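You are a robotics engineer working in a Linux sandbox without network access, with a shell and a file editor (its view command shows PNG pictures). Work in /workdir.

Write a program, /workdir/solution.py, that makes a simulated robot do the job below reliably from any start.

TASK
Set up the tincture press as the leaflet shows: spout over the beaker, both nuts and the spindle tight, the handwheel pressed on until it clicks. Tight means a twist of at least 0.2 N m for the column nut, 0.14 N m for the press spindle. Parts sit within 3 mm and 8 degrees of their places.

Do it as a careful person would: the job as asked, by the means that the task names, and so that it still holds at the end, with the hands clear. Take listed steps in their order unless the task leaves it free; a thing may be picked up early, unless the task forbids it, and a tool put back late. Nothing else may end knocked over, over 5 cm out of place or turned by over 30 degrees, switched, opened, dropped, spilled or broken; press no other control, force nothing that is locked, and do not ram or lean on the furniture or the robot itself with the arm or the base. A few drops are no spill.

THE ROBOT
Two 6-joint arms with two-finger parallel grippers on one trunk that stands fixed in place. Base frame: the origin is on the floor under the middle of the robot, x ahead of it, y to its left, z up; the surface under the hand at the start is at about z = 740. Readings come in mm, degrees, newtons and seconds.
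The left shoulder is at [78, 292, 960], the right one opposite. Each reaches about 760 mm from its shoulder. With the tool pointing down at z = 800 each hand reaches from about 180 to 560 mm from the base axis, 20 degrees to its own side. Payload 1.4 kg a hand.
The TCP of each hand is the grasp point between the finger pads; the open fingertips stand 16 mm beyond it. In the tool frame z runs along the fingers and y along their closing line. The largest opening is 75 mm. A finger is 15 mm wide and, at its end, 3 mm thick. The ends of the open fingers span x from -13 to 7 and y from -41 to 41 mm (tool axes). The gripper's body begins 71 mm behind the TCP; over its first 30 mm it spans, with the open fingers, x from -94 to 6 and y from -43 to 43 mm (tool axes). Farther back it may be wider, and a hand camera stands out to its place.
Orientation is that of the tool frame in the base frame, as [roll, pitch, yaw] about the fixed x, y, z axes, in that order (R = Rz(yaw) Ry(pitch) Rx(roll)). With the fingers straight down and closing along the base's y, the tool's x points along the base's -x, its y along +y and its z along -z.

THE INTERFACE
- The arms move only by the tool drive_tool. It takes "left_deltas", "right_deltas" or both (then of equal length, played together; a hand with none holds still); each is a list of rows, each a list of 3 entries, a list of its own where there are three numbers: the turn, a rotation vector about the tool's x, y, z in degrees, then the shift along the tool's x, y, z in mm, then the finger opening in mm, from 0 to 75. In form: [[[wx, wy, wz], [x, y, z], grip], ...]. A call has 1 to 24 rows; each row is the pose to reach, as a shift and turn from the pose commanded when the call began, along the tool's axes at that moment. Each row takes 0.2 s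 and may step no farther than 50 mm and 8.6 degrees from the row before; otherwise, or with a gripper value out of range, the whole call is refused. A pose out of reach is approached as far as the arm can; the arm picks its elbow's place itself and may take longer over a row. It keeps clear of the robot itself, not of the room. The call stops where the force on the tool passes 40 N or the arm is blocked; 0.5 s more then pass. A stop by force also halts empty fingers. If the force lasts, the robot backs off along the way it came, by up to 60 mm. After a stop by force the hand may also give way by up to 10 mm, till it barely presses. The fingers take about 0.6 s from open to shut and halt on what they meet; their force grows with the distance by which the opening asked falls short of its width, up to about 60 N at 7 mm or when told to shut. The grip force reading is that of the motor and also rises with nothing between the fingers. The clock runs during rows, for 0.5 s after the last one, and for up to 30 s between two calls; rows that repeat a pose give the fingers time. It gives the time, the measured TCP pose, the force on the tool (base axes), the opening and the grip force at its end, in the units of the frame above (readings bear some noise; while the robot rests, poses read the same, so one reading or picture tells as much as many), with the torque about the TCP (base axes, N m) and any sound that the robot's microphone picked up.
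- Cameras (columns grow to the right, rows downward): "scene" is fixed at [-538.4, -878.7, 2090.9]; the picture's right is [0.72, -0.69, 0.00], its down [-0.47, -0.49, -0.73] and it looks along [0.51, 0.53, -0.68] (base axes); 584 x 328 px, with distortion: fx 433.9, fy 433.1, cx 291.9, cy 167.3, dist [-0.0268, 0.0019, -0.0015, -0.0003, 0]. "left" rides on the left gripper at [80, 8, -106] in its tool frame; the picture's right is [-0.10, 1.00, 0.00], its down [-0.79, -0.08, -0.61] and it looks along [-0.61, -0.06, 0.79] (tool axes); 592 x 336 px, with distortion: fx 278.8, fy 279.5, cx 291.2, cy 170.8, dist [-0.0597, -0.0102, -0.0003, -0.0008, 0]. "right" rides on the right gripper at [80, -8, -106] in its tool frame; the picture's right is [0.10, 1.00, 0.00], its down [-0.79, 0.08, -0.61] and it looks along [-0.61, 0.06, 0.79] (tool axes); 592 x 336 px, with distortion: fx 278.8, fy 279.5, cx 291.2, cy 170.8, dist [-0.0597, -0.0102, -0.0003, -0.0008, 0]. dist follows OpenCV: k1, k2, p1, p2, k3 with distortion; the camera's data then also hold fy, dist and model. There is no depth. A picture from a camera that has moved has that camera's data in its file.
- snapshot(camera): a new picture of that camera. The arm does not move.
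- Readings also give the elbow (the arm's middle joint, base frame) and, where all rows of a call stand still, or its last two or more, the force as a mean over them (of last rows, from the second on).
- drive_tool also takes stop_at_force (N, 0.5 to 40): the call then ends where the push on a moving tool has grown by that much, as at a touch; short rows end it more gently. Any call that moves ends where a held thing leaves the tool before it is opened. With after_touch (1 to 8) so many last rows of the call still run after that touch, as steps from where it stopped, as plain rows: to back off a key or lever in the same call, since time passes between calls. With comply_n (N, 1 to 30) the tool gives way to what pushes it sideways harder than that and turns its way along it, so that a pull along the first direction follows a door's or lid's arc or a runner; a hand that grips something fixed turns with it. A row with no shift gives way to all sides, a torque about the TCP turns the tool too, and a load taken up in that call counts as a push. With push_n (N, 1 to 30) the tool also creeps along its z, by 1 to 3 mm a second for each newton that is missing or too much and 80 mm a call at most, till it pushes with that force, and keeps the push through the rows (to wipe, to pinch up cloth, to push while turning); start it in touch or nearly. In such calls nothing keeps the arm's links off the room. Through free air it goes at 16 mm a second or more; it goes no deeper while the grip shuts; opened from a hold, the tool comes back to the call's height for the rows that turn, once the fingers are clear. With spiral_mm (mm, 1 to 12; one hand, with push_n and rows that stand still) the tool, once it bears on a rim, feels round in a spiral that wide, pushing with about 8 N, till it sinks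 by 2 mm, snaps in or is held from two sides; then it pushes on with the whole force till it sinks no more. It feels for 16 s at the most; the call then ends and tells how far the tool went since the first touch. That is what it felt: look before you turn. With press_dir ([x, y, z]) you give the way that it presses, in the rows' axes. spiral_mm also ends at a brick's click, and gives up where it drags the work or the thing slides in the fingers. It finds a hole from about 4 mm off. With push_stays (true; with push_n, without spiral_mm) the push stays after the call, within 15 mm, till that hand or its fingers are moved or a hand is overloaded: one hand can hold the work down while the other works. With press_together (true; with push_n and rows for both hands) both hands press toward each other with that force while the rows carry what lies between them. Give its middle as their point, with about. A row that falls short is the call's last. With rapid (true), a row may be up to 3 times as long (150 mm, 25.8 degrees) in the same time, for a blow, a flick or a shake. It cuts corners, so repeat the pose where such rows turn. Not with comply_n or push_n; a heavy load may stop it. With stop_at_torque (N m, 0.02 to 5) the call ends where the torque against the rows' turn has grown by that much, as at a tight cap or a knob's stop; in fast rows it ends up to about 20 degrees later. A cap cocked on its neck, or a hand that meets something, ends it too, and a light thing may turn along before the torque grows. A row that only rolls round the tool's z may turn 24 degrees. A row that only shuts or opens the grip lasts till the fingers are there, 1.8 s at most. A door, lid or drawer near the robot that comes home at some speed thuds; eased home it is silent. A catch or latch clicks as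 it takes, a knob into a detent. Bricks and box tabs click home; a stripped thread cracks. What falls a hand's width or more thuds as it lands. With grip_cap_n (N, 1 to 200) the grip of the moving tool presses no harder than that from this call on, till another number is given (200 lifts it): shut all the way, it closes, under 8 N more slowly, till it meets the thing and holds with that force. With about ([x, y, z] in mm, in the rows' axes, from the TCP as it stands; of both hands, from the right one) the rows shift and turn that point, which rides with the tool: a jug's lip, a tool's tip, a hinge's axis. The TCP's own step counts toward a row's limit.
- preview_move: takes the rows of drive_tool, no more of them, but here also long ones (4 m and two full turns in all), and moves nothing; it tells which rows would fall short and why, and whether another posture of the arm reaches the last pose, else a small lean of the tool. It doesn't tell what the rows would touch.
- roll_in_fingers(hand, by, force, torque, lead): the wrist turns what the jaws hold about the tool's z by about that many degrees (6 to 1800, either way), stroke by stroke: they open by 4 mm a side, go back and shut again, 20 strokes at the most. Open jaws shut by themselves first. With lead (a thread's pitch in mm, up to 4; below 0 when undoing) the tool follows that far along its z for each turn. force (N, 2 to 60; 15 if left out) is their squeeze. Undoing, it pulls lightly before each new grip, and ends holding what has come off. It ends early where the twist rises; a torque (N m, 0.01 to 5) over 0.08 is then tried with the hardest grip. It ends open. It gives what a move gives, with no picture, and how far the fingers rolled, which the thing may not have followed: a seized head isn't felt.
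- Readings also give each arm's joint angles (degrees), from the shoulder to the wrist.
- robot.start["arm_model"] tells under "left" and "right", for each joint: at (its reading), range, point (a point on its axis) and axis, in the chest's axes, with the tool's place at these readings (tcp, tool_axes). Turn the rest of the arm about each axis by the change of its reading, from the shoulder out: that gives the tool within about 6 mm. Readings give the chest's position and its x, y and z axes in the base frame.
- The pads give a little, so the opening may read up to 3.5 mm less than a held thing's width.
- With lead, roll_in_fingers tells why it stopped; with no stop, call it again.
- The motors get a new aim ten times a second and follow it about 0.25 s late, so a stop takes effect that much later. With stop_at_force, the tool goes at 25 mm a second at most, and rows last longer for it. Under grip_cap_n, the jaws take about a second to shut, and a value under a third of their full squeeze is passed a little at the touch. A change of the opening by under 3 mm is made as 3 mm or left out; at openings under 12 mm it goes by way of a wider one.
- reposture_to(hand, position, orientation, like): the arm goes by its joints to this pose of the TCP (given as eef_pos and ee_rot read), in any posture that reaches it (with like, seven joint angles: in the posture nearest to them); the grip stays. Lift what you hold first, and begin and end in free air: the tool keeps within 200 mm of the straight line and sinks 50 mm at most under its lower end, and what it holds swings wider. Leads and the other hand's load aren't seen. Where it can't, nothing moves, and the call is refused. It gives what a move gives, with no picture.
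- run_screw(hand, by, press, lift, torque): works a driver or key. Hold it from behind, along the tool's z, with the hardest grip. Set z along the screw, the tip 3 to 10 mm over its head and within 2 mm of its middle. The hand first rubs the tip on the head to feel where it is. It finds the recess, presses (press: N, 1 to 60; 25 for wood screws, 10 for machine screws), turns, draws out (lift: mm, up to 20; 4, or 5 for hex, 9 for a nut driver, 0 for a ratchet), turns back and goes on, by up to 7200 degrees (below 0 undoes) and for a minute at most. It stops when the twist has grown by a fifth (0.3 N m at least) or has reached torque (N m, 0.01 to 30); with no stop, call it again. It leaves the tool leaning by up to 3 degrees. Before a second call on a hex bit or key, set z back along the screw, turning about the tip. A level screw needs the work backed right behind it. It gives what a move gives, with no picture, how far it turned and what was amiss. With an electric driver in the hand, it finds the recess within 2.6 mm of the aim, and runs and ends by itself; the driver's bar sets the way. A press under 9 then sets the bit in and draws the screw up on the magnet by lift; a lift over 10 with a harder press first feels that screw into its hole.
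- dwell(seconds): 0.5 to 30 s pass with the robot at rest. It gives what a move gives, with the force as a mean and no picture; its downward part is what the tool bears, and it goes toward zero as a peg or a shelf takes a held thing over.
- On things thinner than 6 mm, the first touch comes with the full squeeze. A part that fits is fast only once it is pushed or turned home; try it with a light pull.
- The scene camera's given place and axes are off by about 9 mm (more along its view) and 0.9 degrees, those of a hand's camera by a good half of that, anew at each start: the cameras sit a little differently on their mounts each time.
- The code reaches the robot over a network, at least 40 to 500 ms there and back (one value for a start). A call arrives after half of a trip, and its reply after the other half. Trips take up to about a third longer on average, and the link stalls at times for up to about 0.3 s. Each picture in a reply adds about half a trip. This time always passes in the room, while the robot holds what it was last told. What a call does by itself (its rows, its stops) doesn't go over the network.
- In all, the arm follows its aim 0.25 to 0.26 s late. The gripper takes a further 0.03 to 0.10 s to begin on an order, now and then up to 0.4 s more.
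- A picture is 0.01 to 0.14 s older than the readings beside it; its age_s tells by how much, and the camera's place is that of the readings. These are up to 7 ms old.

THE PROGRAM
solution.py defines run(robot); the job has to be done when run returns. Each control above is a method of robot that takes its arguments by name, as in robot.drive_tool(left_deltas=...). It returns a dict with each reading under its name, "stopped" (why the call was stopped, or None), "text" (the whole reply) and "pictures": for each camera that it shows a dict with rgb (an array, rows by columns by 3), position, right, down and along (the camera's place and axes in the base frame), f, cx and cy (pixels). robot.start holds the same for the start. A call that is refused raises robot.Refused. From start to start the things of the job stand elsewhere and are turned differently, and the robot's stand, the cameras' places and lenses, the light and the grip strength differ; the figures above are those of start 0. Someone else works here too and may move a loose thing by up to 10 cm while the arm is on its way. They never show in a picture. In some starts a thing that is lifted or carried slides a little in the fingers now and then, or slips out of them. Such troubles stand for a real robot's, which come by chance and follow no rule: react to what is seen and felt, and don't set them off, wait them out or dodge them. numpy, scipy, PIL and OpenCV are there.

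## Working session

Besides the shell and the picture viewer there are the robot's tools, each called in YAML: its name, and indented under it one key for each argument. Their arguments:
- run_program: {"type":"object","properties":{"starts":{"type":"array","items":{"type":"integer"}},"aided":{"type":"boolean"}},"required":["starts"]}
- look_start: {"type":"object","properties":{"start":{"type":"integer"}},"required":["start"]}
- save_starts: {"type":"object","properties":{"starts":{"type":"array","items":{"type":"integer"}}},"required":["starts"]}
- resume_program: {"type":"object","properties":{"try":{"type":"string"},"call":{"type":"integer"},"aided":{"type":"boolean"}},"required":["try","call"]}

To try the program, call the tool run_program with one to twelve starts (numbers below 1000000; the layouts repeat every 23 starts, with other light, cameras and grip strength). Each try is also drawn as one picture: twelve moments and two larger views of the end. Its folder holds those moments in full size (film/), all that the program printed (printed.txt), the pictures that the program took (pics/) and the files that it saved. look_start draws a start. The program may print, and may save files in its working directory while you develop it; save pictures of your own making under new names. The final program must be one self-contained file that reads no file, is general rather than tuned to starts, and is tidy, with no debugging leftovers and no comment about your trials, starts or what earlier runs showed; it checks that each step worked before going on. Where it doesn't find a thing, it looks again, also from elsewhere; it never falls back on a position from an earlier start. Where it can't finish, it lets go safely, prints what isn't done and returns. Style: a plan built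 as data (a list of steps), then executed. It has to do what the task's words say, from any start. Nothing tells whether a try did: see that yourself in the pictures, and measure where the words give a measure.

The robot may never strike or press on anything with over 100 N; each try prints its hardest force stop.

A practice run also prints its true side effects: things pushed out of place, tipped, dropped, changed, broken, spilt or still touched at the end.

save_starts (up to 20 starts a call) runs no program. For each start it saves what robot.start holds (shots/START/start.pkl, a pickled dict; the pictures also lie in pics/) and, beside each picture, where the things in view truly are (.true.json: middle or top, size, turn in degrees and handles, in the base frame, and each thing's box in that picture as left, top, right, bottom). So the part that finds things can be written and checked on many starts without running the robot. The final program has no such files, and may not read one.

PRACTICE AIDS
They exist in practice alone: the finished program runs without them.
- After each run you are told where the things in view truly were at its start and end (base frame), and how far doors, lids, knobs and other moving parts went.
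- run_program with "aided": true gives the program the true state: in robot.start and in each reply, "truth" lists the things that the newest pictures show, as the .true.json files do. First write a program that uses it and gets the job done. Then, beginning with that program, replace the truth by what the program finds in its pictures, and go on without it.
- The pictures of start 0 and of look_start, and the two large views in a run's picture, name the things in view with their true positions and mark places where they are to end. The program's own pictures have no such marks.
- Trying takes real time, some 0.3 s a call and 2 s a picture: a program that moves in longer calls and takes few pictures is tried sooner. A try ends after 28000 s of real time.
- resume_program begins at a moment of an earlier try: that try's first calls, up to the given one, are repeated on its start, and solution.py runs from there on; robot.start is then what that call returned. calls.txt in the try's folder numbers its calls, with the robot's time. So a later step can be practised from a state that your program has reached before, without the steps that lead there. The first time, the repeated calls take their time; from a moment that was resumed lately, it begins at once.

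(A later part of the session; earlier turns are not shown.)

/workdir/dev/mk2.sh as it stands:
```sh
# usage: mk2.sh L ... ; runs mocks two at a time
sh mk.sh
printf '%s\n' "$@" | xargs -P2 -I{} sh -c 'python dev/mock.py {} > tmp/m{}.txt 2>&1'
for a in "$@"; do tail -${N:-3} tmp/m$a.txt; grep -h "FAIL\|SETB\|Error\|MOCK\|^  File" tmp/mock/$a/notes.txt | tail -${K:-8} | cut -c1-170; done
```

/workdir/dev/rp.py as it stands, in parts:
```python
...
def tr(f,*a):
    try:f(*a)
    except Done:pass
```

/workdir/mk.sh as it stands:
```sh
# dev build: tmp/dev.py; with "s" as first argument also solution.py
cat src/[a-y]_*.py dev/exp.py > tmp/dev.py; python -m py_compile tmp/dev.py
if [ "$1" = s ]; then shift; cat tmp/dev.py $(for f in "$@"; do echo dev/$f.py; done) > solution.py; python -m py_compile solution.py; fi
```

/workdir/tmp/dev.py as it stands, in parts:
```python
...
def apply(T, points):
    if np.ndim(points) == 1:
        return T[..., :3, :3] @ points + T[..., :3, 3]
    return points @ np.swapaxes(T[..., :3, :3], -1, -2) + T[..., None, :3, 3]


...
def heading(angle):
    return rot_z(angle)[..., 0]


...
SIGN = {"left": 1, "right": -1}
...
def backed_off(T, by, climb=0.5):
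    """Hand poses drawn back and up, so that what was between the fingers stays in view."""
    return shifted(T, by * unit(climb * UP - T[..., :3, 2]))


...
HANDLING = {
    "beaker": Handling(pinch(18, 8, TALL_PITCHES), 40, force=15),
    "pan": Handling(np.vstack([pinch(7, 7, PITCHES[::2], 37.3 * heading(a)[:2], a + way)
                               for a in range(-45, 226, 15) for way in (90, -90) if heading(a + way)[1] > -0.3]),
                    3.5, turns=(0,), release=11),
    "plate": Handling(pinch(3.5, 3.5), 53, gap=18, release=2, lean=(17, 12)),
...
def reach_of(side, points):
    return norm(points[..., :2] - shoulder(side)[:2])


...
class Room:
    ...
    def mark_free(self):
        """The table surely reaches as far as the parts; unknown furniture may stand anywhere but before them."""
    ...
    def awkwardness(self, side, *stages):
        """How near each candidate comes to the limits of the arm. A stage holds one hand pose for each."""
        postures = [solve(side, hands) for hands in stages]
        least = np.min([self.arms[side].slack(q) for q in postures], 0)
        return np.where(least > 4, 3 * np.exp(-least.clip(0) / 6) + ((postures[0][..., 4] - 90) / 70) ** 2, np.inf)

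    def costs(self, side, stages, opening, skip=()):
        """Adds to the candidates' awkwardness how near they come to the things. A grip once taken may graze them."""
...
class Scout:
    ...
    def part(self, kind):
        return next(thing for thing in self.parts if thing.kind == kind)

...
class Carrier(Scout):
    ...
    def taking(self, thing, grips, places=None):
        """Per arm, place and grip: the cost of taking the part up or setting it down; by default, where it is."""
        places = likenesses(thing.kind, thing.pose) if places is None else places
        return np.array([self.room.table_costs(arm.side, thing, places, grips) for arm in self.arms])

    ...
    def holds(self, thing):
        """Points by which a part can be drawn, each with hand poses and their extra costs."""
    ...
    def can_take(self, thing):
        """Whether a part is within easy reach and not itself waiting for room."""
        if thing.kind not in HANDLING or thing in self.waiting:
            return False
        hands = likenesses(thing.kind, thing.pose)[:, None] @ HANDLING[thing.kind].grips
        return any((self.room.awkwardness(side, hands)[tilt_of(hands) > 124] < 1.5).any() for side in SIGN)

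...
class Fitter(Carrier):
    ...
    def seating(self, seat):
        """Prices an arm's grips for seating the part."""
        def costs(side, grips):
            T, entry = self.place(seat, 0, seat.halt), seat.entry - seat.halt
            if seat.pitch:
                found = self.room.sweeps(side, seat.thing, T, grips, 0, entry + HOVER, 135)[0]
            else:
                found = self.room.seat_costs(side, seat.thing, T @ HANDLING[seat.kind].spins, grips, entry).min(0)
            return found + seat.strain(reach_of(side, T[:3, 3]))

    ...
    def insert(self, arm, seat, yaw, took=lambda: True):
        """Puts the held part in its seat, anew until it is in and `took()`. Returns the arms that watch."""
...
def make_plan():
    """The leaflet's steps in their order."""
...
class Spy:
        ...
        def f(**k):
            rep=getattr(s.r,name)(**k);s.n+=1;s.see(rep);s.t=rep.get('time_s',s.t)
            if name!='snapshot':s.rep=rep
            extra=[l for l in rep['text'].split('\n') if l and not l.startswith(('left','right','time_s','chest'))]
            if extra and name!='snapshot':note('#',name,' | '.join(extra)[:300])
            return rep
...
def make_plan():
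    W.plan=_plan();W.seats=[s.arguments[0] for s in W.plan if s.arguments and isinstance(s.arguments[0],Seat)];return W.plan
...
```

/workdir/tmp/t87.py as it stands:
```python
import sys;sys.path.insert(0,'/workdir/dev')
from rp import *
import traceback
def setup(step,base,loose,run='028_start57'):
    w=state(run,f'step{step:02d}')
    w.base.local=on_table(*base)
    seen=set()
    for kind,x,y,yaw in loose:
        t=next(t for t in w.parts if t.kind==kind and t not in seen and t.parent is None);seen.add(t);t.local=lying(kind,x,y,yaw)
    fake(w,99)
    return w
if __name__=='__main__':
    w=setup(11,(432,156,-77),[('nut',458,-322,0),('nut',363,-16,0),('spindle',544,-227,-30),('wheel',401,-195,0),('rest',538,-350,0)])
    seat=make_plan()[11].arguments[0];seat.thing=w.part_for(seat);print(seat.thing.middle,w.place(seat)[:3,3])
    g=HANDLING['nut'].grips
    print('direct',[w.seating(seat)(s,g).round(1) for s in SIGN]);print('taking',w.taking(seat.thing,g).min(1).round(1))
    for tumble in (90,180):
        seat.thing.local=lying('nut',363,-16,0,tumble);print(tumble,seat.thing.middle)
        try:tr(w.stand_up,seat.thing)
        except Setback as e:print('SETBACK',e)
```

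```bash
cd /workdir; cut -c1-170 runs/036_start84/notes.txt | grep -v "examine\|  see [lr]$" | sed -n 8,150p
```

```text
  31  211 > survey [([ 0.4,  0.6, -1.3,  2.8,  0.9, -3.5]), ([ 0.8,  1. , -1.9,  2.7,  2.3,  0.5])] block s0.00 e[-6 -1  0] z12 t0/0; plate s0.00 e[-2 -1  0] z5 t0/0; her
  31  211 [(array([ 452.1, -325.6,  747. ]), 0), (array([356.4, -17.3, 747. ]), 180)]
  31  211 stand_up nut
  35  249   search nut (.) .
  35  249   > search True nut s0.80 e[-6  0  0] z7 t180/180
  35  249  > confirm True nut s0.80 e[-6  0  0] z7 t180/180
  35  249  grasp R nut [0. 0. 0.]p180 [-6. -0. -5.]p135
  37  252   see r nut s0.91 e[-6  0  0] z7 t180/180
  40  257   see r nut s0.79 e[-6  0  0] z7 t180/180
  43  261   see r nut s0.91 e[-7 -1  1] z50 t178/180
  43  261  > grasp True local[-3.2  0.4  7.6] open26.8 pitch44 nut s0.91 e[-7 -1  1] z50 t178/180
  43  261  set_down R . .
  45  268   see r nut s0.88 e[-8 -3  7] z38 t103/102
  47  274   let_go R
  50  277   see r nut s0.01 e[  9 -27   6] z7 t90/0
  52  303   search nut (.) .
  52  303   > search True nut s0.87 e[-7 -2  0] z7 t0/0
  52  303  > confirm False nut s0.87 e[-7 -2  0] z7 t0/0
  52  303 > stand_up nut s0.87 e[-7 -2  0] z7 t0/0 tumble0
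  52  303 > plan_haul haul c7.0 R pt[-72.  22. 110.] pitch60 to[449.  39.] way['block']
  52  303 put_aside block .
  52  303  take block .
  52  303   stand_up block
  52  303   > stand_up block s0.83 e[-6 -1  0] z12 t0/0 tumble0
  56  318    search block (.) .
  56  318    > search True block s0.83 e[-8 -2  0] z12 t0/0
  56  318   > confirm True block s0.83 e[-8 -2  0] z12 t0/0
  56  318   grasp L block [ 0. -0.  0.]p180 [-4.  0. 23.]p10
  58  320    see l block s0.78 e[-8 -1  0] z12 t0/0
  61  326    see l block s0.76 e[-8 -1  0] z12 t0/0
  64  331    see l block s0.74 e[-7 -1  0] z54 t1/1
  64  331   > grasp True local[-1.4  0.1 23. ] open43.4 pitch9 block s0.74 e[-7 -1  0] z54 t1/1
  64  331  set_down L . .
  66  336   see l block s0.76 e[-6  1 -1] z40 t2/3
  68  341   let_go L
  71  344   see l block s0.79 e[-5  2  0] z12 t0/0
  71  344 > plan_haul haul c5.5 R pt[-72.  22. 110.] pitch60 to[449.  39.] way[]
  75  355 see r base s0.92 e[-4 -1  1] z102 t0/0 y0
  75  355 drag R base [-72.  22. 110.] [570.  57. 829.]p60 [432.4 112.4 850.1]
  80  365  see l r base s0.76 e[-6 -2  1] z102 t0/0 y-0
  83  367  see l r base s0.87 e[-6 -2  1] z102 t0/0 y-1
  86  370  see l r base s0.87 e[-5 -1  1] z102 t0/0 y-0
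  89  373  see l r base s0.85 e[-6  0  1] z102 t0/0 y-0
  94  378  see l r base s0.85 e[-5  0  1] z102 t0/0 y-0
  97  387   see l base s0.88 e[-9  1  1] z102 t0/0 y-0
  97  387 > drag base s0.88 e[-9  1  1] z102 t0/0 y-0 at[467.  45. 843.] yaw-49
  97  387 > plan_haul -
  97  387 take bar .
  97  387  stand_up bar
  97  387  > stand_up bar s0.00 e[-7  4  0] z11 t0/0 tumble0
  97  387  free_up bar
  97  387   draw_near bar
  97  387    > plan_haul haul c4.8 R pt[-72.    0.   17.8] pitch38 to[551. -96.] way[]
 101  402     search bar (.) .
 101  402     > search True bar s0.85 e[-5 -1  0] z11 t0/0
 101  402    > confirm True bar s0.85 e[-5 -1  0] z11 t0/0
 101  402    drag R bar [-72.    0.   17.8] [672. -76. 775.]p38 [ 494.  -139.5  757.8]
 101  402     poke R bar [672. -76. 775.]p38 [-185.9  -61.5   -0. ]
 103  407      see r bar s0.91 e[-5 -1  0] z11 t0/0
 105  411      see r bar s0.88 e[-6 -1  0] z11 t0/0
 106  414     > poke pitch35
 108  416     see r bar s0.78 e[-5  0  0] z11 t0/0
 110  418     see r bar s0.48 e[-11   2   0] z11 t0/0
 112  421     see r bar s0.49 e[-5 -1  0] z11 t0/0
 114  423     see r bar s0.52 e[-11  -1   0] z11 t0/0
 116  425     see r bar s0.60 e[-9  0  0] z11 t0/0
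 119  429     see r bar s0.77 e[-8  0  0] z11 t0/0
 119  429    > drag bar s0.77 e[-8  0  0] z11 t0/0 at[536. -86. 751.] yaw39
 119  429  stand_up bar
 119  429  > stand_up bar s0.77 e[-8  0  0] z11 t0/0 tumble0
 122  437   search bar (.) .
 122  437   > search True bar s0.86 e[-7 -2  0] z11 t0/0
 122  437  > confirm True bar s0.86 e[-7 -2  0] z11 t0/0
 122  437  grasp R bar [ 0.  0. -0.]p180 [-6.  0. 20.]p35
 124  440   see r bar s0.89 e[-7 -2  0] z11 t0/0
 127  445   see r bar s0.70 e[-7 -2  0] z11 t0/0
 130  450   see r bar s0.66 e[-7 -1  1] z51 t1/1
 130  450  > grasp True local[ 6.5  0.3 21.4] open29.6 pitch34 bar s0.66 e[-7 -1  1] z51 t1/1
 130  450 set_down R . .
 132  456  see r bar s0.86 e[-8 -2  1] z95 t39/39
 135  464  let_go R
 138  467  see r bar s0.82 e[-8 -2  0] z11 t0/0
 139  472 END cpu 143
```

```bash
cd /workdir; awk 'length>120' src/*.py; cat src/[a-y]_*.py > solution.py; python -m py_compile solution.py; python -m pyflakes solution.py 2>/dev/null | head; timeout 420 env N=1 K=4 sh dev/mk2.sh 20 6
```

```text
L20 t 1558 calls 719 pics 253 cpu 130 not home: [] 
L6 t 1482 calls 681 pics 232 cpu 92 not home: [] 
```

```bash
cd /workdir; cat src/[a-y]_*.py > solution.py; cp solution.py old/solution_037.py; rm -rf old/src_037; cp -r src old/src_037; grep -c "pickle\|open(" solution.py; tail -5 solution.py
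```

```text
0
                succeeds(fitter.lower_and_let_go, arm)
            succeeds(fitter.clear_off)
            print("Not done:", "; ".join(left.says for left in plan[number:-1] if left.needed))
            return
    print("The press is set up.")
```

run_program:
  starts: [93,94,95,96,97,99,100,107,112,121]
  aided: false

```text
start 93: the program ran to its end; ended at 2226 s after 940 calls; force stops 0; side effects: none; picture: runs/037_start93/film.png
truly, at the start (base frame, mm): press base middle [514.0, 48.0, 842.0], turned -100.0 degrees; small beaker middle [320.0, -152.0, 760.0], turned -14.0 degrees; drip pan middle [329.0, 124.0, 751.0], turned -101.0 degrees; drain plate middle [324.0, 252.0, 745.0], turned 129.0 degrees; press basket middle [426.0, 437.0, 775.0], turned -54.0 degrees; herb bundle middle [424.0, 261.0, 764.0], turned -23.0 degrees; press piston middle [369.0, 611.0, 755.0], turned -89.0 degrees; pressure block middle [305.0, -62.0, 752.0], turned 167.0 degrees; crossbar middle [599.0, -163.0, 751.0], turned -8.0 degrees; column nut middle [459.0, -165.0, 747.0], turned -91.0 degrees; column nut middle [642.0, 39.0, 747.0], turned -104.0 degrees; press spindle middle [428.0, -358.0, 751.0], turned -172.0 degrees; handwheel middle [307.0, -240.0, 749.0], turned 160.0 degrees; cleaning cloth middle [483.0, -642.0, 921.0], its own corners [[413.0, -564.0, 913.0], [409.0, -574.0, 919.0], [394.0, -582.0, 922.0], [418.0, -563.0, 929.0]], 27% lying open; screw rest middle [488.0, -250.0, 757.0], turned -90.0 degrees
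truly, at the end (base frame, mm): press base middle [368.0, -60.0, 842.0], turned -97.0 degrees; small beaker middle [323.0, -54.0, 780.0], turned 30.0 degrees; drip pan middle [378.0, -62.0, 813.0], turned -99.0 degrees; press basket middle [390.0, -63.0, 840.0], turned 169.0 degrees; press piston middle [389.0, -63.0, 878.0], turned 110.0 degrees; pressure block middle [389.0, -62.0, 895.0], turned 121.0 degrees; crossbar middle [390.0, -62.0, 929.0], turned 83.0 degrees; column nut middle [381.0, -134.0, 943.0], turned -143.0 degrees; column nut middle [399.0, 9.0, 943.0], turned -97.0 degrees; press spindle middle [390.0, -62.0, 946.0], turned -123.0 degrees; handwheel middle [390.0, -62.0, 985.0], turned 130.0 degrees; cleaning cloth middle [483.0, -642.0, 921.0], its own corners [[413.0, -564.0, 913.0], [409.0, -574.0, 919.0], [394.0, -582.0, 922.0], [418.0, -563.0, 929.0]], 27% lying open; screw rest middle [488.0, -250.0, 757.0], turned -90.0 degrees
Done: find the parts
Done: draw the base near
Done: stand the beaker in the brass ring
Done: set the drip pan in the steel ring, its spout over the beaker
Done: lay the drain plate on the pan's pin
Done: stand the basket round the plate
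Done: put the herb bundle in the basket
Done: put the piston in the basket
Done: set the pressure block on the piston
Done: draw the base nearer
Done: lay the crossbar on the columns
Done: tighten the first column nut
Done: tighten the second column nut
Done: screw the spindle in tight
Done: press the handwheel on until it clicks
Done: take the hands clear
The press is set up.

start 94: the program ran to its end; ended at 2189 s after 995 calls; force stops 0; side effects: none; picture: runs/037_start94/film.png
truly, at the start (base frame, mm): press base middle [510.0, 94.0, 842.0], turned -28.0 degrees; small beaker middle [315.0, -173.0, 760.0], turned 21.0 degrees; drip pan middle [480.0, 417.0, 751.0], turned 88.0 degrees; drain plate middle [462.0, 275.0, 745.0], turned -165.0 degrees; press basket middle [341.0, 338.0, 775.0], turned -93.0 degrees; herb bundle middle [301.0, 255.0, 764.0], turned 97.0 degrees; press piston middle [638.0, 395.0, 755.0], turned -11.0 degrees; pressure block middle [333.0, 66.0, 752.0], turned -158.0 degrees; crossbar middle [491.0, -413.0, 751.0], turned 179.0 degrees; column nut middle [622.0, -183.0, 747.0], turned -74.0 degrees; column nut middle [438.0, -75.0, 747.0], turned 142.0 degrees; press spindle middle [405.0, -199.0, 751.0], turned 36.0 degrees; handwheel middle [752.0, -247.0, 749.0], turned 39.0 degrees; screw rest middle [488.0, -300.0, 757.0], turned -90.0 degrees; cleaning cloth middle [483.0, -692.0, 921.0], its own corners [[413.0, -614.0, 913.0], [409.0, -624.0, 919.0], [394.0, -632.0, 922.0], [418.0, -613.0, 929.0]], 27% lying open
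truly, at the end (base frame, mm): press base middle [405.0, 99.0, 842.0], turned -5.0 degrees; small beaker middle [402.0, 53.0, 780.0], turned 152.0 degrees; drip pan middle [406.0, 109.0, 813.0], turned -5.0 degrees; press basket middle [406.0, 121.0, 840.0], turned -158.0 degrees; press piston middle [407.0, 120.0, 878.0], turned -110.0 degrees; pressure block middle [406.0, 120.0, 895.0], turned -88.0 degrees; crossbar middle [407.0, 120.0, 929.0], turned 175.0 degrees; column nut middle [336.0, 127.0, 943.0], turned -6.0 degrees; column nut middle [479.0, 114.0, 943.0], turned 166.0 degrees; press spindle middle [407.0, 120.0, 946.0], turned 171.0 degrees; handwheel middle [407.0, 120.0, 985.0], turned 55.0 degrees; screw rest middle [488.0, -300.0, 757.0], turned -90.0 degrees; cleaning cloth middle [483.0, -692.0, 921.0], its own corners [[413.0, -614.0, 913.0], [409.0, -624.0, 919.0], [394.0, -632.0, 922.0], [418.0, -613.0, 929.0]], 27% lying open
Done: find the parts
Done: draw the base near
Done: stand the beaker in the brass ring
Done: set the drip pan in the steel ring, its spout over the beaker
Done: lay the drain plate on the pan's pin
Done: stand the basket round the plate
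Done: put the herb bundle in the basket
Done: put the piston in the basket
Done: set the pressure block on the piston
Done: draw the base nearer
Done: lay the crossbar on the columns
Done: tighten the first column nut
Done: tighten the second column nut
Done: screw the spindle in tight
Done: press the handwheel on until it clicks
Done: take the hands clear
The press is set up.

start 95: the program ran to its end; ended at 2437 s after 1097 calls; force stops 0; side effects: none; picture: runs/037_start95/film.png
truly, at the start (base frame, mm): press base middle [547.0, 18.0, 842.0], turned 20.0 degrees; small beaker middle [651.0, -156.0, 760.0], turned -12.0 degrees; drip pan middle [316.0, 167.0, 751.0], turned 162.0 degrees; drain plate middle [304.0, -59.0, 745.0], turned -176.0 degrees; press basket middle [534.0, 318.0, 775.0], turned 159.0 degrees; herb bundle middle [617.0, 270.0, 764.0], turned -10.0 degrees; press piston middle [348.0, 337.0, 755.0], turned 60.0 degrees; pressure block middle [512.0, 226.0, 752.0], turned 28.0 degrees; crossbar middle [689.0, -333.0, 751.0], turned 56.0 degrees; column nut middle [519.0, -170.0, 747.0], turned -107.0 degrees; column nut middle [372.0, -65.0, 747.0], turned 80.0 degrees; press spindle middle [400.0, -153.0, 751.0], turned 163.0 degrees; handwheel middle [313.0, -307.0, 749.0], turned -81.0 degrees; screw rest middle [488.0, -350.0, 757.0], turned -90.0 degrees
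truly, at the end (base frame, mm): press base middle [383.0, -121.0, 842.0], turned 71.0 degrees; small beaker middle [426.0, -136.0, 780.0], turned 118.0 degrees; drip pan middle [374.0, -118.0, 813.0], turned 70.0 degrees; press basket middle [362.0, -114.0, 840.0], turned 153.0 degrees; press piston middle [363.0, -114.0, 878.0], turned 18.0 degrees; pressure block middle [363.0, -114.0, 895.0], turned 65.0 degrees; crossbar middle [362.0, -114.0, 929.0], turned 71.0 degrees; column nut middle [386.0, -46.0, 943.0], turned -108.0 degrees; column nut middle [339.0, -182.0, 943.0], turned 55.0 degrees; press spindle middle [362.0, -114.0, 946.0], turned -97.0 degrees; handwheel middle [362.0, -114.0, 985.0], turned 12.0 degrees; screw rest middle [488.0, -350.0, 757.0], turned -90.0 degrees
Done: find the parts
Done: draw the base near
Done: stand the beaker in the brass ring
Done: set the drip pan in the steel ring, its spout over the beaker
Done: lay the drain plate on the pan's pin
Setback: stopped in row 6 (left hand): the held thing left the tool; the commanded pose is now the measured one
Setback: stopped in row 6 (left hand): the held thing left the tool; the commanded pose is now the measured one
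Done: stand the basket round the plate
Done: put the herb bundle in the basket
Done: put the piston in the basket
Done: set the pressure block on the piston
Done: draw the base nearer
Done: lay the crossbar on the columns
Done: tighten the first column nut
Done: tighten the second column nut
Done: screw the spindle in tight
Done: press the handwheel on until it clicks
Done: take the hands clear
The press is set up.

start 96: the program ran to its end; ended at 1385 s after 675 calls; force stops 0; side effects: none; picture: runs/037_start96/film.png
truly, at the start (base frame, mm): press base middle [504.0, -65.0, 842.0], turned -73.0 degrees; small beaker middle [346.0, -319.0, 760.0], turned 0.0 degrees; drip pan middle [601.0, 209.0, 751.0], turned 104.0 degrees; drain plate middle [671.0, -67.0, 745.0], turned -101.0 degrees; press basket middle [622.0, 316.0, 775.0], turned -110.0 degrees; herb bundle middle [551.0, 99.0, 764.0], turned 101.0 degrees; press piston middle [452.0, 194.0, 755.0], turned -87.0 degrees; pressure block middle [471.0, 334.0, 752.0], turned -9.0 degrees; crossbar middle [727.0, -391.0, 751.0], turned 90.0 degrees; column nut middle [520.0, -250.0, 747.0], turned 165.0 degrees; column nut middle [370.0, -118.0, 747.0], turned 91.0 degrees; press spindle middle [383.0, -215.0, 751.0], turned -174.0 degrees; handwheel middle [428.0, -318.0, 749.0], turned -64.0 degrees; screw rest middle [538.0, -400.0, 757.0], turned -90.0 degrees; cleaning cloth middle [533.0, -792.0, 921.0], its own corners [[463.0, -714.0, 913.0], [459.0, -724.0, 919.0], [444.0, -732.0, 922.0], [468.0, -713.0, 929.0]], 27% lying open
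truly, at the end (base frame, mm): press base middle [424.0, -117.0, 842.0], turned -111.0 degrees; small beaker middle [381.0, -100.0, 780.0], turned -85.0 degrees; drip pan middle [433.0, -120.0, 813.0], turned -113.0 degrees; press basket middle [443.0, -125.0, 840.0], turned -129.0 degrees; press piston middle [443.0, -124.0, 878.0], turned -138.0 degrees; pressure block middle [442.0, -124.0, 897.0], turned -83.0 degrees; crossbar middle [727.0, -391.0, 751.0], turned 90.0 degrees; column nut middle [361.0, -336.0, 747.0], turned -180.0 degrees; column nut middle [402.0, 130.0, 747.0], turned 109.0 degrees; press spindle middle [339.0, -274.0, 751.0], turned 137.0 degrees; handwheel middle [428.0, -318.0, 749.0], turned -64.0 degrees; screw rest middle [538.0, -400.0, 757.0], turned -90.0 degrees
Done: find the parts
Done: draw the base near
Setback: the beaker would not go in
Done: stand the beaker in the brass ring
Done: set the drip pan in the steel ring, its spout over the beaker
Done: lay the drain plate on the pan's pin
Done: stand the basket round the plate
Done: put the herb bundle in the basket
Done: put the piston in the basket
Done: set the pressure block on the piston
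Done: draw the base nearer
Setback: the arms cannot get there
Setback: the arms cannot get there
Setback: the arms cannot get there
Setback: the arms cannot get there
Setback: the arms cannot get there
Setback: the arms cannot get there
Setback: the arms cannot get there
Not done: lay the crossbar on the columns; tighten the first column nut; tighten the second column nut; screw the spindle in tight; press the handwheel on until it clicks

start 97: the program ran to its end; ended at 932 s after 474 calls; force stops 0; side effects: none; picture: runs/037_start97/film.png
truly, at the start (base frame, mm): press base middle [577.0, 186.0, 842.0], turned 93.0 degrees; small beaker middle [339.0, 196.0, 760.0], turned -171.0 degrees; drip pan middle [496.0, 541.0, 751.0], turned -165.0 degrees; drain plate middle [358.0, 278.0, 745.0], turned -173.0 degrees; press basket middle [642.0, 528.0, 775.0], turned 123.0 degrees; herb bundle middle [396.0, 536.0, 764.0], turned 35.0 degrees; press piston middle [531.0, 389.0, 755.0], turned 131.0 degrees; pressure block middle [435.0, 228.0, 752.0], turned 30.0 degrees; crossbar middle [695.0, -113.0, 751.0], turned -152.0 degrees; column nut middle [440.0, -297.0, 747.0], turned 69.0 degrees; column nut middle [577.0, -15.0, 747.0], turned 124.0 degrees; press spindle middle [471.0, 26.0, 751.0], turned 93.0 degrees; handwheel middle [405.0, -35.0, 749.0], turned -99.0 degrees; screw rest middle [538.0, -150.0, 757.0], turned -90.0 degrees
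truly, at the end (base frame, mm): press base middle [462.0, 169.0, 842.0], turned 85.0 degrees; small beaker middle [508.0, 164.0, 780.0], turned -125.0 degrees; drip pan middle [452.0, 170.0, 813.0], turned 85.0 degrees; press basket middle [439.0, 171.0, 840.0], turned 98.0 degrees; press piston middle [439.0, 171.0, 878.0], turned 119.0 degrees; pressure block middle [439.0, 171.0, 898.0], turned 23.0 degrees; crossbar middle [684.0, -126.0, 751.0], turned -147.0 degrees; column nut middle [440.0, -297.0, 747.0], turned 69.0 degrees; column nut middle [577.0, -15.0, 747.0], turned 124.0 degrees; press spindle middle [431.0, -96.0, 751.0], turned 105.0 degrees; handwheel middle [405.0, -35.0, 749.0], turned -99.0 degrees; cleaning cloth middle [533.0, -542.0, 921.0], its own corners [[463.0, -464.0, 913.0], [459.0, -474.0, 919.0], [444.0, -482.0, 922.0], [468.0, -463.0, 929.0]], 27% lying open; screw rest middle [538.0, -150.0, 757.0], turned -90.0 degrees
Done: find the parts
Done: draw the base near
Setback: the jaws missed the beaker
Done: stand the beaker in the brass ring
Done: set the drip pan in the steel ring, its spout over the beaker
Done: lay the drain plate on the pan's pin
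Done: stand the basket round the plate
Done: put the herb bundle in the basket
Done: put the piston in the basket
Done: set the pressure block on the piston
Done: draw the base nearer
Setback: the arms cannot get there
Setback: the arms cannot get there
Setback: the arms cannot get there
Setback: the arms cannot get there
Setback: the arms cannot get there
Setback: the arms cannot get there
Setback: the arms cannot get there
Not done: lay the crossbar on the columns; tighten the first column nut; tighten the second column nut; screw the spindle in tight; press the handwheel on until it clicks

start 99: the program ran to its end; ended at 2265 s after 1040 calls; force stops 0; side effects: none; picture: runs/037_start99/film.png
truly, at the start (base frame, mm): press base middle [431.0, -457.0, 842.0], turned 43.0 degrees; small beaker middle [407.0, -268.0, 760.0], turned 124.0 degrees; drip pan middle [694.0, -313.0, 751.0], turned -39.0 degrees; drain plate middle [764.0, -200.0, 745.0], turned 55.0 degrees; press basket middle [637.0, -213.0, 775.0], turned 130.0 degrees; herb bundle middle [534.0, -302.0, 764.0], turned -48.0 degrees; press piston middle [450.0, -91.0, 755.0], turned -17.0 degrees; pressure block middle [554.0, -194.0, 752.0], turned 45.0 degrees; crossbar middle [240.0, -749.0, 751.0], turned 40.0 degrees; column nut middle [491.0, -582.0, 747.0], turned 86.0 degrees; column nut middle [285.0, -526.0, 747.0], turned -108.0 degrees; press spindle middle [425.0, -632.0, 751.0], turned -136.0 degrees; handwheel middle [259.0, -362.0, 749.0], turned -36.0 degrees; screw rest middle [168.0, -663.0, 757.0], turned -135.0 degrees
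truly, at the end (base frame, mm): press base middle [431.0, -254.0, 842.0], turned 66.0 degrees; small beaker middle [472.0, -273.0, 780.0], turned 159.0 degrees; drip pan middle [422.0, -250.0, 813.0], turned 66.0 degrees; press basket middle [410.0, -245.0, 840.0], turned 6.0 degrees; press piston middle [410.0, -245.0, 878.0], turned -106.0 degrees; pressure block middle [410.0, -244.0, 895.0], turned -6.0 degrees; crossbar middle [411.0, -245.0, 929.0], turned -115.0 degrees; column nut middle [381.0, -311.0, 943.0], turned 43.0 degrees; column nut middle [441.0, -179.0, 943.0], turned 15.0 degrees; press spindle middle [411.0, -245.0, 946.0], turned -145.0 degrees; handwheel middle [411.0, -245.0, 985.0], turned -116.0 degrees; screw rest middle [168.0, -663.0, 757.0], turned -135.0 degrees
Done: find the parts
Done: draw the base near
Done: stand the beaker in the brass ring
Done: set the drip pan in the steel ring, its spout over the beaker
Done: lay the drain plate on the pan's pin
Done: stand the basket round the plate
Done: put the herb bundle in the basket
Done: put the piston in the basket
Done: set the pressure block on the piston
Done: draw the base nearer
Done: lay the crossbar on the columns
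Done: tighten the first column nut
Setback: the nut would not go in
Done: tighten the second column nut
Done: screw the spindle in tight
Done: press the handwheel on until it clicks
Done: take the hands clear
The press is set up.

start 100: the program ran to its end; ended at 2373 s after 1011 calls; force stops 0; side effects: none; picture: runs/037_start100/film.png
truly, at the start (base frame, mm): press base middle [483.0, -76.0, 842.0], turned -169.0 degrees; small beaker middle [265.0, -365.0, 760.0], turned -138.0 degrees; drip pan middle [399.0, 174.0, 751.0], turned 89.0 degrees; drain plate middle [355.0, 294.0, 745.0], turned 87.0 degrees; press basket middle [536.0, 345.0, 775.0], turned -160.0 degrees; herb bundle middle [284.0, -114.0, 764.0], turned 66.0 degrees; press piston middle [537.0, 152.0, 755.0], turned -118.0 degrees; pressure block middle [296.0, 88.0, 752.0], turned -105.0 degrees; crossbar middle [589.0, -502.0, 751.0], turned 36.0 degrees; column nut middle [355.0, -543.0, 747.0], turned -129.0 degrees; column nut middle [597.0, -246.0, 747.0], turned 3.0 degrees; press spindle middle [329.0, -289.0, 751.0], turned 19.0 degrees; handwheel middle [526.0, -252.0, 749.0], turned 74.0 degrees; screw rest middle [438.0, -450.0, 757.0], turned -90.0 degrees; cleaning cloth middle [433.0, -842.0, 921.0], its own corners [[363.0, -764.0, 913.0], [359.0, -774.0, 919.0], [344.0, -782.0, 922.0], [368.0, -763.0, 929.0]], 27% lying open
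truly, at the end (base frame, mm): press base middle [381.0, -76.0, 842.0], turned 169.0 degrees; small beaker middle [390.0, -31.0, 780.0], turned 22.0 degrees; drip pan middle [379.0, -86.0, 813.0], turned 168.0 degrees; press basket middle [376.0, -98.0, 840.0], turned 168.0 degrees; press piston middle [377.0, -98.0, 878.0], turned 172.0 degrees; pressure block middle [376.0, -98.0, 895.0], turned 176.0 degrees; crossbar middle [377.0, -98.0, 929.0], turned -11.0 degrees; column nut middle [448.0, -112.0, 943.0], turned -119.0 degrees; column nut middle [306.0, -84.0, 943.0], turned 47.0 degrees; press spindle middle [377.0, -98.0, 946.0], turned -94.0 degrees; handwheel middle [377.0, -98.0, 985.0], turned 100.0 degrees; screw rest middle [438.0, -450.0, 757.0], turned -90.0 degrees
Done: find the parts
Done: draw the base near
Done: stand the beaker in the brass ring
Setback: the jaws missed the pan
Setback: the jaws missed the pan
Done: set the drip pan in the steel ring, its spout over the beaker
Setback: the plate sits askew
Done: lay the drain plate on the pan's pin
Done: stand the basket round the plate
Done: put the herb bundle in the basket
Done: put the piston in the basket
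Done: set the pressure block on the piston
Done: draw the base nearer
Done: lay the crossbar on the columns
Done: tighten the first column nut
Done: tighten the second column nut
Done: screw the spindle in tight
Done: press the handwheel on until it clicks
Done: take the hands clear
The press is set up.

start 107: the program ran to its end; ended at 3333 s after 1849 calls; force stops 0; side effects: none; picture: runs/037_start107/film.png
truly, at the start (base frame, mm): press base middle [556.0, -10.0, 842.0], turned -90.0 degrees; small beaker middle [377.0, -379.0, 760.0], turned -68.0 degrees; drip pan middle [590.0, 187.0, 751.0], turned 122.0 degrees; drain plate middle [724.0, 310.0, 745.0], turned -144.0 degrees; press basket middle [395.0, 404.0, 775.0], turned 44.0 degrees; herb bundle middle [355.0, 204.0, 764.0], turned -119.0 degrees; press piston middle [541.0, 472.0, 755.0], turned -179.0 degrees; pressure block middle [419.0, 28.0, 752.0], turned 104.0 degrees; crossbar middle [686.0, -5.0, 751.0], turned 89.0 degrees; column nut middle [458.0, -322.0, 747.0], turned -58.0 degrees; column nut middle [376.0, -92.0, 747.0], turned -155.0 degrees; press spindle middle [544.0, -227.0, 751.0], turned -30.0 degrees; handwheel middle [401.0, -195.0, 749.0], turned 12.0 degrees; screw rest middle [538.0, -350.0, 757.0], turned -90.0 degrees; cleaning cloth middle [533.0, -742.0, 921.0], its own corners [[463.0, -664.0, 913.0], [459.0, -674.0, 919.0], [444.0, -682.0, 922.0], [468.0, -663.0, 929.0]], 27% lying open
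truly, at the end (base frame, mm): press base middle [481.0, -43.0, 842.0], turned -33.0 degrees; small beaker middle [456.0, -82.0, 780.0], turned 24.0 degrees; drip pan middle [486.0, -35.0, 813.0], turned -33.0 degrees; press basket middle [491.0, -24.0, 840.0], turned -16.0 degrees; press piston middle [491.0, -24.0, 878.0], turned 124.0 degrees; pressure block middle [490.0, -24.0, 897.0], turned 56.0 degrees; crossbar middle [493.0, -25.0, 929.0], turned -33.0 degrees; column nut middle [554.0, -64.0, 943.0], turned 68.0 degrees; column nut middle [433.0, 15.0, 943.0], turned -87.0 degrees; press spindle middle [463.0, -233.0, 751.0], turned 130.0 degrees; handwheel middle [374.0, -380.0, 749.0], turned -49.0 degrees; screw rest middle [538.0, -350.0, 757.0], turned -90.0 degrees
Done: find the parts
Done: draw the base near
Done: stand the beaker in the brass ring
Done: set the drip pan in the steel ring, its spout over the beaker
Done: lay the drain plate on the pan's pin
Done: stand the basket round the plate
Done: put the herb bundle in the basket
Done: put the piston in the basket
Done: set the pressure block on the piston
Done: draw the base nearer
Setback: stopped in row 6 (left hand): the held thing left the tool; the commanded pose is now the measured one
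Done: lay the crossbar on the columns
Done: tighten the first column nut
Done: tighten the second column nut
Setback: the spindle would not go in
Setback: the spindle would not go in
Setback: the spindle would not go in
Setback: the spindle would not go in
Setback: the spindle would not go in
Setback: the spindle would not go in
Setback: the spindle would not go in
Not done: screw the spindle in tight; press the handwheel on until it clicks

start 112: the program ran to its end; ended at 2112 s after 963 calls; force stops 0; side effects: none; picture: runs/037_start112/film.png
truly, at the start (base frame, mm): press base middle [506.0, 140.0, 842.0], turned -90.0 degrees; small beaker middle [319.0, 192.0, 760.0], turned 154.0 degrees; drip pan middle [561.0, 331.0, 751.0], turned -163.0 degrees; drain plate middle [389.0, 136.0, 745.0], turned 0.0 degrees; press basket middle [549.0, 453.0, 775.0], turned 14.0 degrees; herb bundle middle [553.0, 554.0, 764.0], turned 128.0 degrees; press piston middle [371.0, 265.0, 755.0], turned -6.0 degrees; pressure block middle [305.0, 53.0, 752.0], turned -76.0 degrees; crossbar middle [731.0, -165.0, 751.0], turned 4.0 degrees; column nut middle [622.0, -5.0, 747.0], turned -114.0 degrees; column nut middle [388.0, 34.0, 747.0], turned -114.0 degrees; press spindle middle [624.0, 97.0, 751.0], turned 134.0 degrees; handwheel middle [380.0, -186.0, 749.0], turned 68.0 degrees; screw rest middle [488.0, -200.0, 757.0], turned -90.0 degrees
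truly, at the end (base frame, mm): press base middle [427.0, 184.0, 842.0], turned -133.0 degrees; small beaker middle [393.0, 215.0, 780.0], turned 156.0 degrees; drip pan middle [434.0, 177.0, 813.0], turned -132.0 degrees; press basket middle [442.0, 168.0, 840.0], turned -47.0 degrees; press piston middle [442.0, 169.0, 878.0], turned -48.0 degrees; pressure block middle [442.0, 169.0, 895.0], turned -87.0 degrees; crossbar middle [443.0, 169.0, 929.0], turned 47.0 degrees; column nut middle [492.0, 222.0, 943.0], turned -58.0 degrees; column nut middle [394.0, 116.0, 943.0], turned -117.0 degrees; press spindle middle [443.0, 169.0, 946.0], turned 112.0 degrees; handwheel middle [443.0, 169.0, 985.0], turned 101.0 degrees; cleaning cloth middle [483.0, -592.0, 921.0], its own corners [[413.0, -514.0, 913.0], [409.0, -524.0, 919.0], [394.0, -532.0, 922.0], [418.0, -513.0, 929.0]], 27% lying open; screw rest middle [488.0, -200.0, 757.0], turned -90.0 degrees
Done: find the parts
Done: draw the base near
Done: stand the beaker in the brass ring
Done: set the drip pan in the steel ring, its spout over the beaker
Done: lay the drain plate on the pan's pin
Done: stand the basket round the plate
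Done: put the herb bundle in the basket
Done: put the piston in the basket
Done: set the pressure block on the piston
Done: draw the base nearer
Done: lay the crossbar on the columns
Done: tighten the first column nut
Done: tighten the second column nut
Done: screw the spindle in tight
Done: press the handwheel on until it clicks
Done: take the hands clear
The press is set up.

start 121: the program ran to its end; ended at 1655 s after 801 calls; force stops 0; side effects: none; picture: runs/037_start121/film.png
truly, at the start (base frame, mm): press base middle [456.0, -224.0, 842.0], turned -92.0 degrees; small beaker middle [319.0, -277.0, 760.0], turned 102.0 degrees; drip pan middle [288.0, -17.0, 751.0], turned -2.0 degrees; drain plate middle [390.0, -24.0, 745.0], turned 71.0 degrees; press basket middle [311.0, -125.0, 775.0], turned -125.0 degrees; herb bundle middle [431.0, 301.0, 764.0], turned -116.0 degrees; press piston middle [484.0, 94.0, 755.0], turned 105.0 degrees; pressure block middle [230.0, -182.0, 752.0], turned 180.0 degrees; crossbar middle [643.0, -544.0, 751.0], turned 157.0 degrees; column nut middle [589.0, -201.0, 747.0], turned -50.0 degrees; column nut middle [581.0, -285.0, 747.0], turned 37.0 degrees; press spindle middle [288.0, -357.0, 751.0], turned -139.0 degrees; handwheel middle [334.0, -458.0, 749.0], turned 54.0 degrees; screw rest middle [438.0, -550.0, 757.0], turned -90.0 degrees
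truly, at the end (base frame, mm): press base middle [361.0, -178.0, 842.0], turned -142.0 degrees; small beaker middle [332.0, -141.0, 780.0], turned -7.0 degrees; drip pan middle [367.0, -186.0, 813.0], turned -143.0 degrees; press basket middle [374.0, -196.0, 840.0], turned -164.0 degrees; press piston middle [375.0, -196.0, 878.0], turned 5.0 degrees; pressure block middle [374.0, -196.0, 895.0], turned -48.0 degrees; crossbar middle [375.0, -196.0, 929.0], turned -142.0 degrees; column nut middle [432.0, -151.0, 944.0], turned -122.0 degrees; column nut middle [318.0, -240.0, 943.0], turned 63.0 degrees; press spindle middle [375.0, -196.0, 946.0], turned -131.0 degrees; handwheel middle [375.0, -196.0, 985.0], turned 132.0 degrees; screw rest middle [438.0, -550.0, 757.0], turned -90.0 degrees
Done: find the parts
Done: draw the base near
Done: stand the beaker in the brass ring
Done: set the drip pan in the steel ring, its spout over the beaker
Done: lay the drain plate on the pan's pin
Done: stand the basket round the plate
Done: put the herb bundle in the basket
Done: put the piston in the basket
Done: set the pressure block on the piston
Done: draw the base nearer
Done: lay the crossbar on the columns
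Done: tighten the first column nut
Done: tighten the second column nut
Done: screw the spindle in tight
Done: press the handwheel on until it clicks
Done: take the hands clear
The press is set up.
```

```bash
cd /workdir; cat > tmp/t91.py <<'E'
import sys;sys.path.insert(0,'/workdir/tmp')
from t87 import *
class P:pass
def region(w,pts):
    fk=[]
    for x,y,r in pts:
        o=P();o.position=np.array([x,y,0.]);o.skin=o.position+r*heading(np.arange(0,360,30.));fk.append(o)
    w.room.things=fk;w.room.mark_free();w.room.things=w.things
def case(n):
    if n==96:
        w=setup(10,(424,-117,-111),[('bar',727,-391,90),('nut',361,-336,0),('nut',402,130,0),('spindle',339,-274,137),('wheel',428,-318,0),('rest',538,-400,-90)])
        region(w,[(504,-65,95),(346,-319,20),(601,209,38),(671,-67,26),(622,316,29),(452,194,26),(471,334,22),(727,-465,20),(727,-317,20),(370,-118,14),(383,-215,35),(428,-318,28),(538,-400,40)])
    if n==97:
        w=setup(10,(462,169,85),[('bar',684,-126,-147),('nut',440,-297,0),('nut',577,-15,0),('spindle',431,-96,105),('wheel',405,-35,0),('rest',538,-150,-90)])
        region(w,[(577,186,95),(339,196,20),(496,541,38),(358,278,26),(642,528,29),(396,536,24),(760,-78,20),(630,-148,20),(440,-297,14),(405,-35,28),(538,-150,40)])
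    return w
if __name__=='__main__':
    w=case(int(sys.argv[1]));t=w.part('bar');print(w.taking(t,HANDLING['bar'].grips).min(),w.can_take(t))
    for point,hands,extra in w.holds(t):
        print(point,apply(t.pose,point).round(),[round(reach_of(s,apply(t.pose,point))) for s in SIGN],[(np.isfinite(w.room.awkwardness(s,hands)).sum(),np.isfinite(c).sum(),(c+extra).min().round(1)) for s in SIGN for c in [w.room.costs(s,[hands,backed_off(hands,20),backed_off(hands,50)],0)]])
    seat=make_plan()[10].arguments[0];seat.thing=t
    ph=w.plan_haul
    def spy(*a):
        h=ph(*a);print('haul',h and (h.cost,h.point,h.path[-1][:2,3],[o.kind for o in h.in_the_way]));return h
    w.plan_haul=spy
    try:tr(w.fetch,t,w.seating(seat))
    except Setback as e:print('SETBACK',e,[f.name for f in traceback.extract_tb(e.__traceback__)])
E
(python tmp/t91.py 96 > tmp/o96.txt 2>&1 &  python tmp/t91.py 97 > tmp/o97.txt 2>&1; wait); cut -c1-200 tmp/o96.txt tmp/o97.txt | grep -v "^   \["; ls runs/037_start96/pics | grep png | tail -4;  ls runs/037_start97/pics | grep png | tail -8; tail -22 runs/037_start96/calls.txt | tr '\n' ';'; echo; tail -22 runs/037_start97/calls.txt | tr '\n' ';'
```

```text
inf False
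[ 0.  0. 22.] [ 727. -391.  762.] [960, 673] [(np.int64(0), np.int64(0), np.float64(inf)), (np.int64(324), np.int64(241), np.float64(2.3))]
[-72.    0.   17.8] [ 727. -463.  758.] [1013, 687] [(np.int64(0), np.int64(0), np.float64(inf)), (np.int64(263), np.int64(183), np.float64(2.4))]
[72.   0.  17.8] [ 727. -319.  758.] [910, 667] [(np.int64(0), np.int64(0), np.float64(inf)), (np.int64(349), np.int64(259), np.float64(2.2))]
haul None
haul None
SETBACK the arms cannot get there ['<module>', 'tr', 'fetch', 'take', 'reach_for', 'best']
1.966859028960591 True
[ 0.  0. 22.] [ 684. -126.  762.] [756, 648] [(np.int64(1), np.int64(0), np.float64(inf)), (np.int64(427), np.int64(289), np.float64(2.2))]
[-72.    0.   17.8] [744. -87. 758.] [786, 717] [(np.int64(0), np.int64(0), np.float64(inf)), (np.int64(121), np.int64(80), np.float64(2.8))]
[72.   0.  17.8] [ 624. -165.  758.] [731, 580] [(np.int64(60), np.int64(15), np.float64(4.5)), (np.int64(681), np.int64(470), np.float64(2.1))]
SETBACK the arms cannot get there ['<module>', 'tr', 'fetch', 'take', 'reach_for', 'best']
704_right.png
707_right.png
709_right.png
714_right.png
487_right.png
490_right.png
493_right.png
495_right.png
497_right.png
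499_right.png
503_right.png
506_right.png
654 1342.3 s drive_tool;655 1342.5 s snapshot;656 1347.0 s drive_tool;657 1348.0 s drive_tool;658 1349.5 s drive_tool;659 1351.4 s drive_tool;660 1351.6 s snapshot;661 1354.9 s drive_tool;662 1356.0 s drive_tool;663 1359.2 s drive_tool;664 1360.2 s drive_tool;665 1363.4 s drive_tool;666 1364.5 s drive_tool;667 1367.7 s drive_tool;668 1368.8 s drive_tool;669 1372.2 s drive_tool;670 1373.3 s drive_tool;671 1376.8 s drive_tool;672 1377.9 s drive_tool;673 1381.3 s drive_tool;674 1382.3 s drive_tool;675 1385.4 s drive_tool;
453 887.7 s drive_tool;454 889.4 s drive_tool;455 889.7 s snapshot;456 891.2 s drive_tool;457 893.4 s drive_tool;458 893.6 s snapshot;459 897.0 s drive_tool;460 898.2 s drive_tool;461 901.4 s drive_tool;462 902.6 s drive_tool;463 905.8 s drive_tool;464 907.0 s drive_tool;465 910.1 s drive_tool;466 911.3 s drive_tool;467 914.4 s drive_tool;468 915.6 s drive_tool;469 918.9 s drive_tool;470 920.0 s drive_tool;471 923.2 s drive_tool;472 924.4 s drive_tool;473 928.2 s drive_tool;474 931.5 s drive_tool;
```

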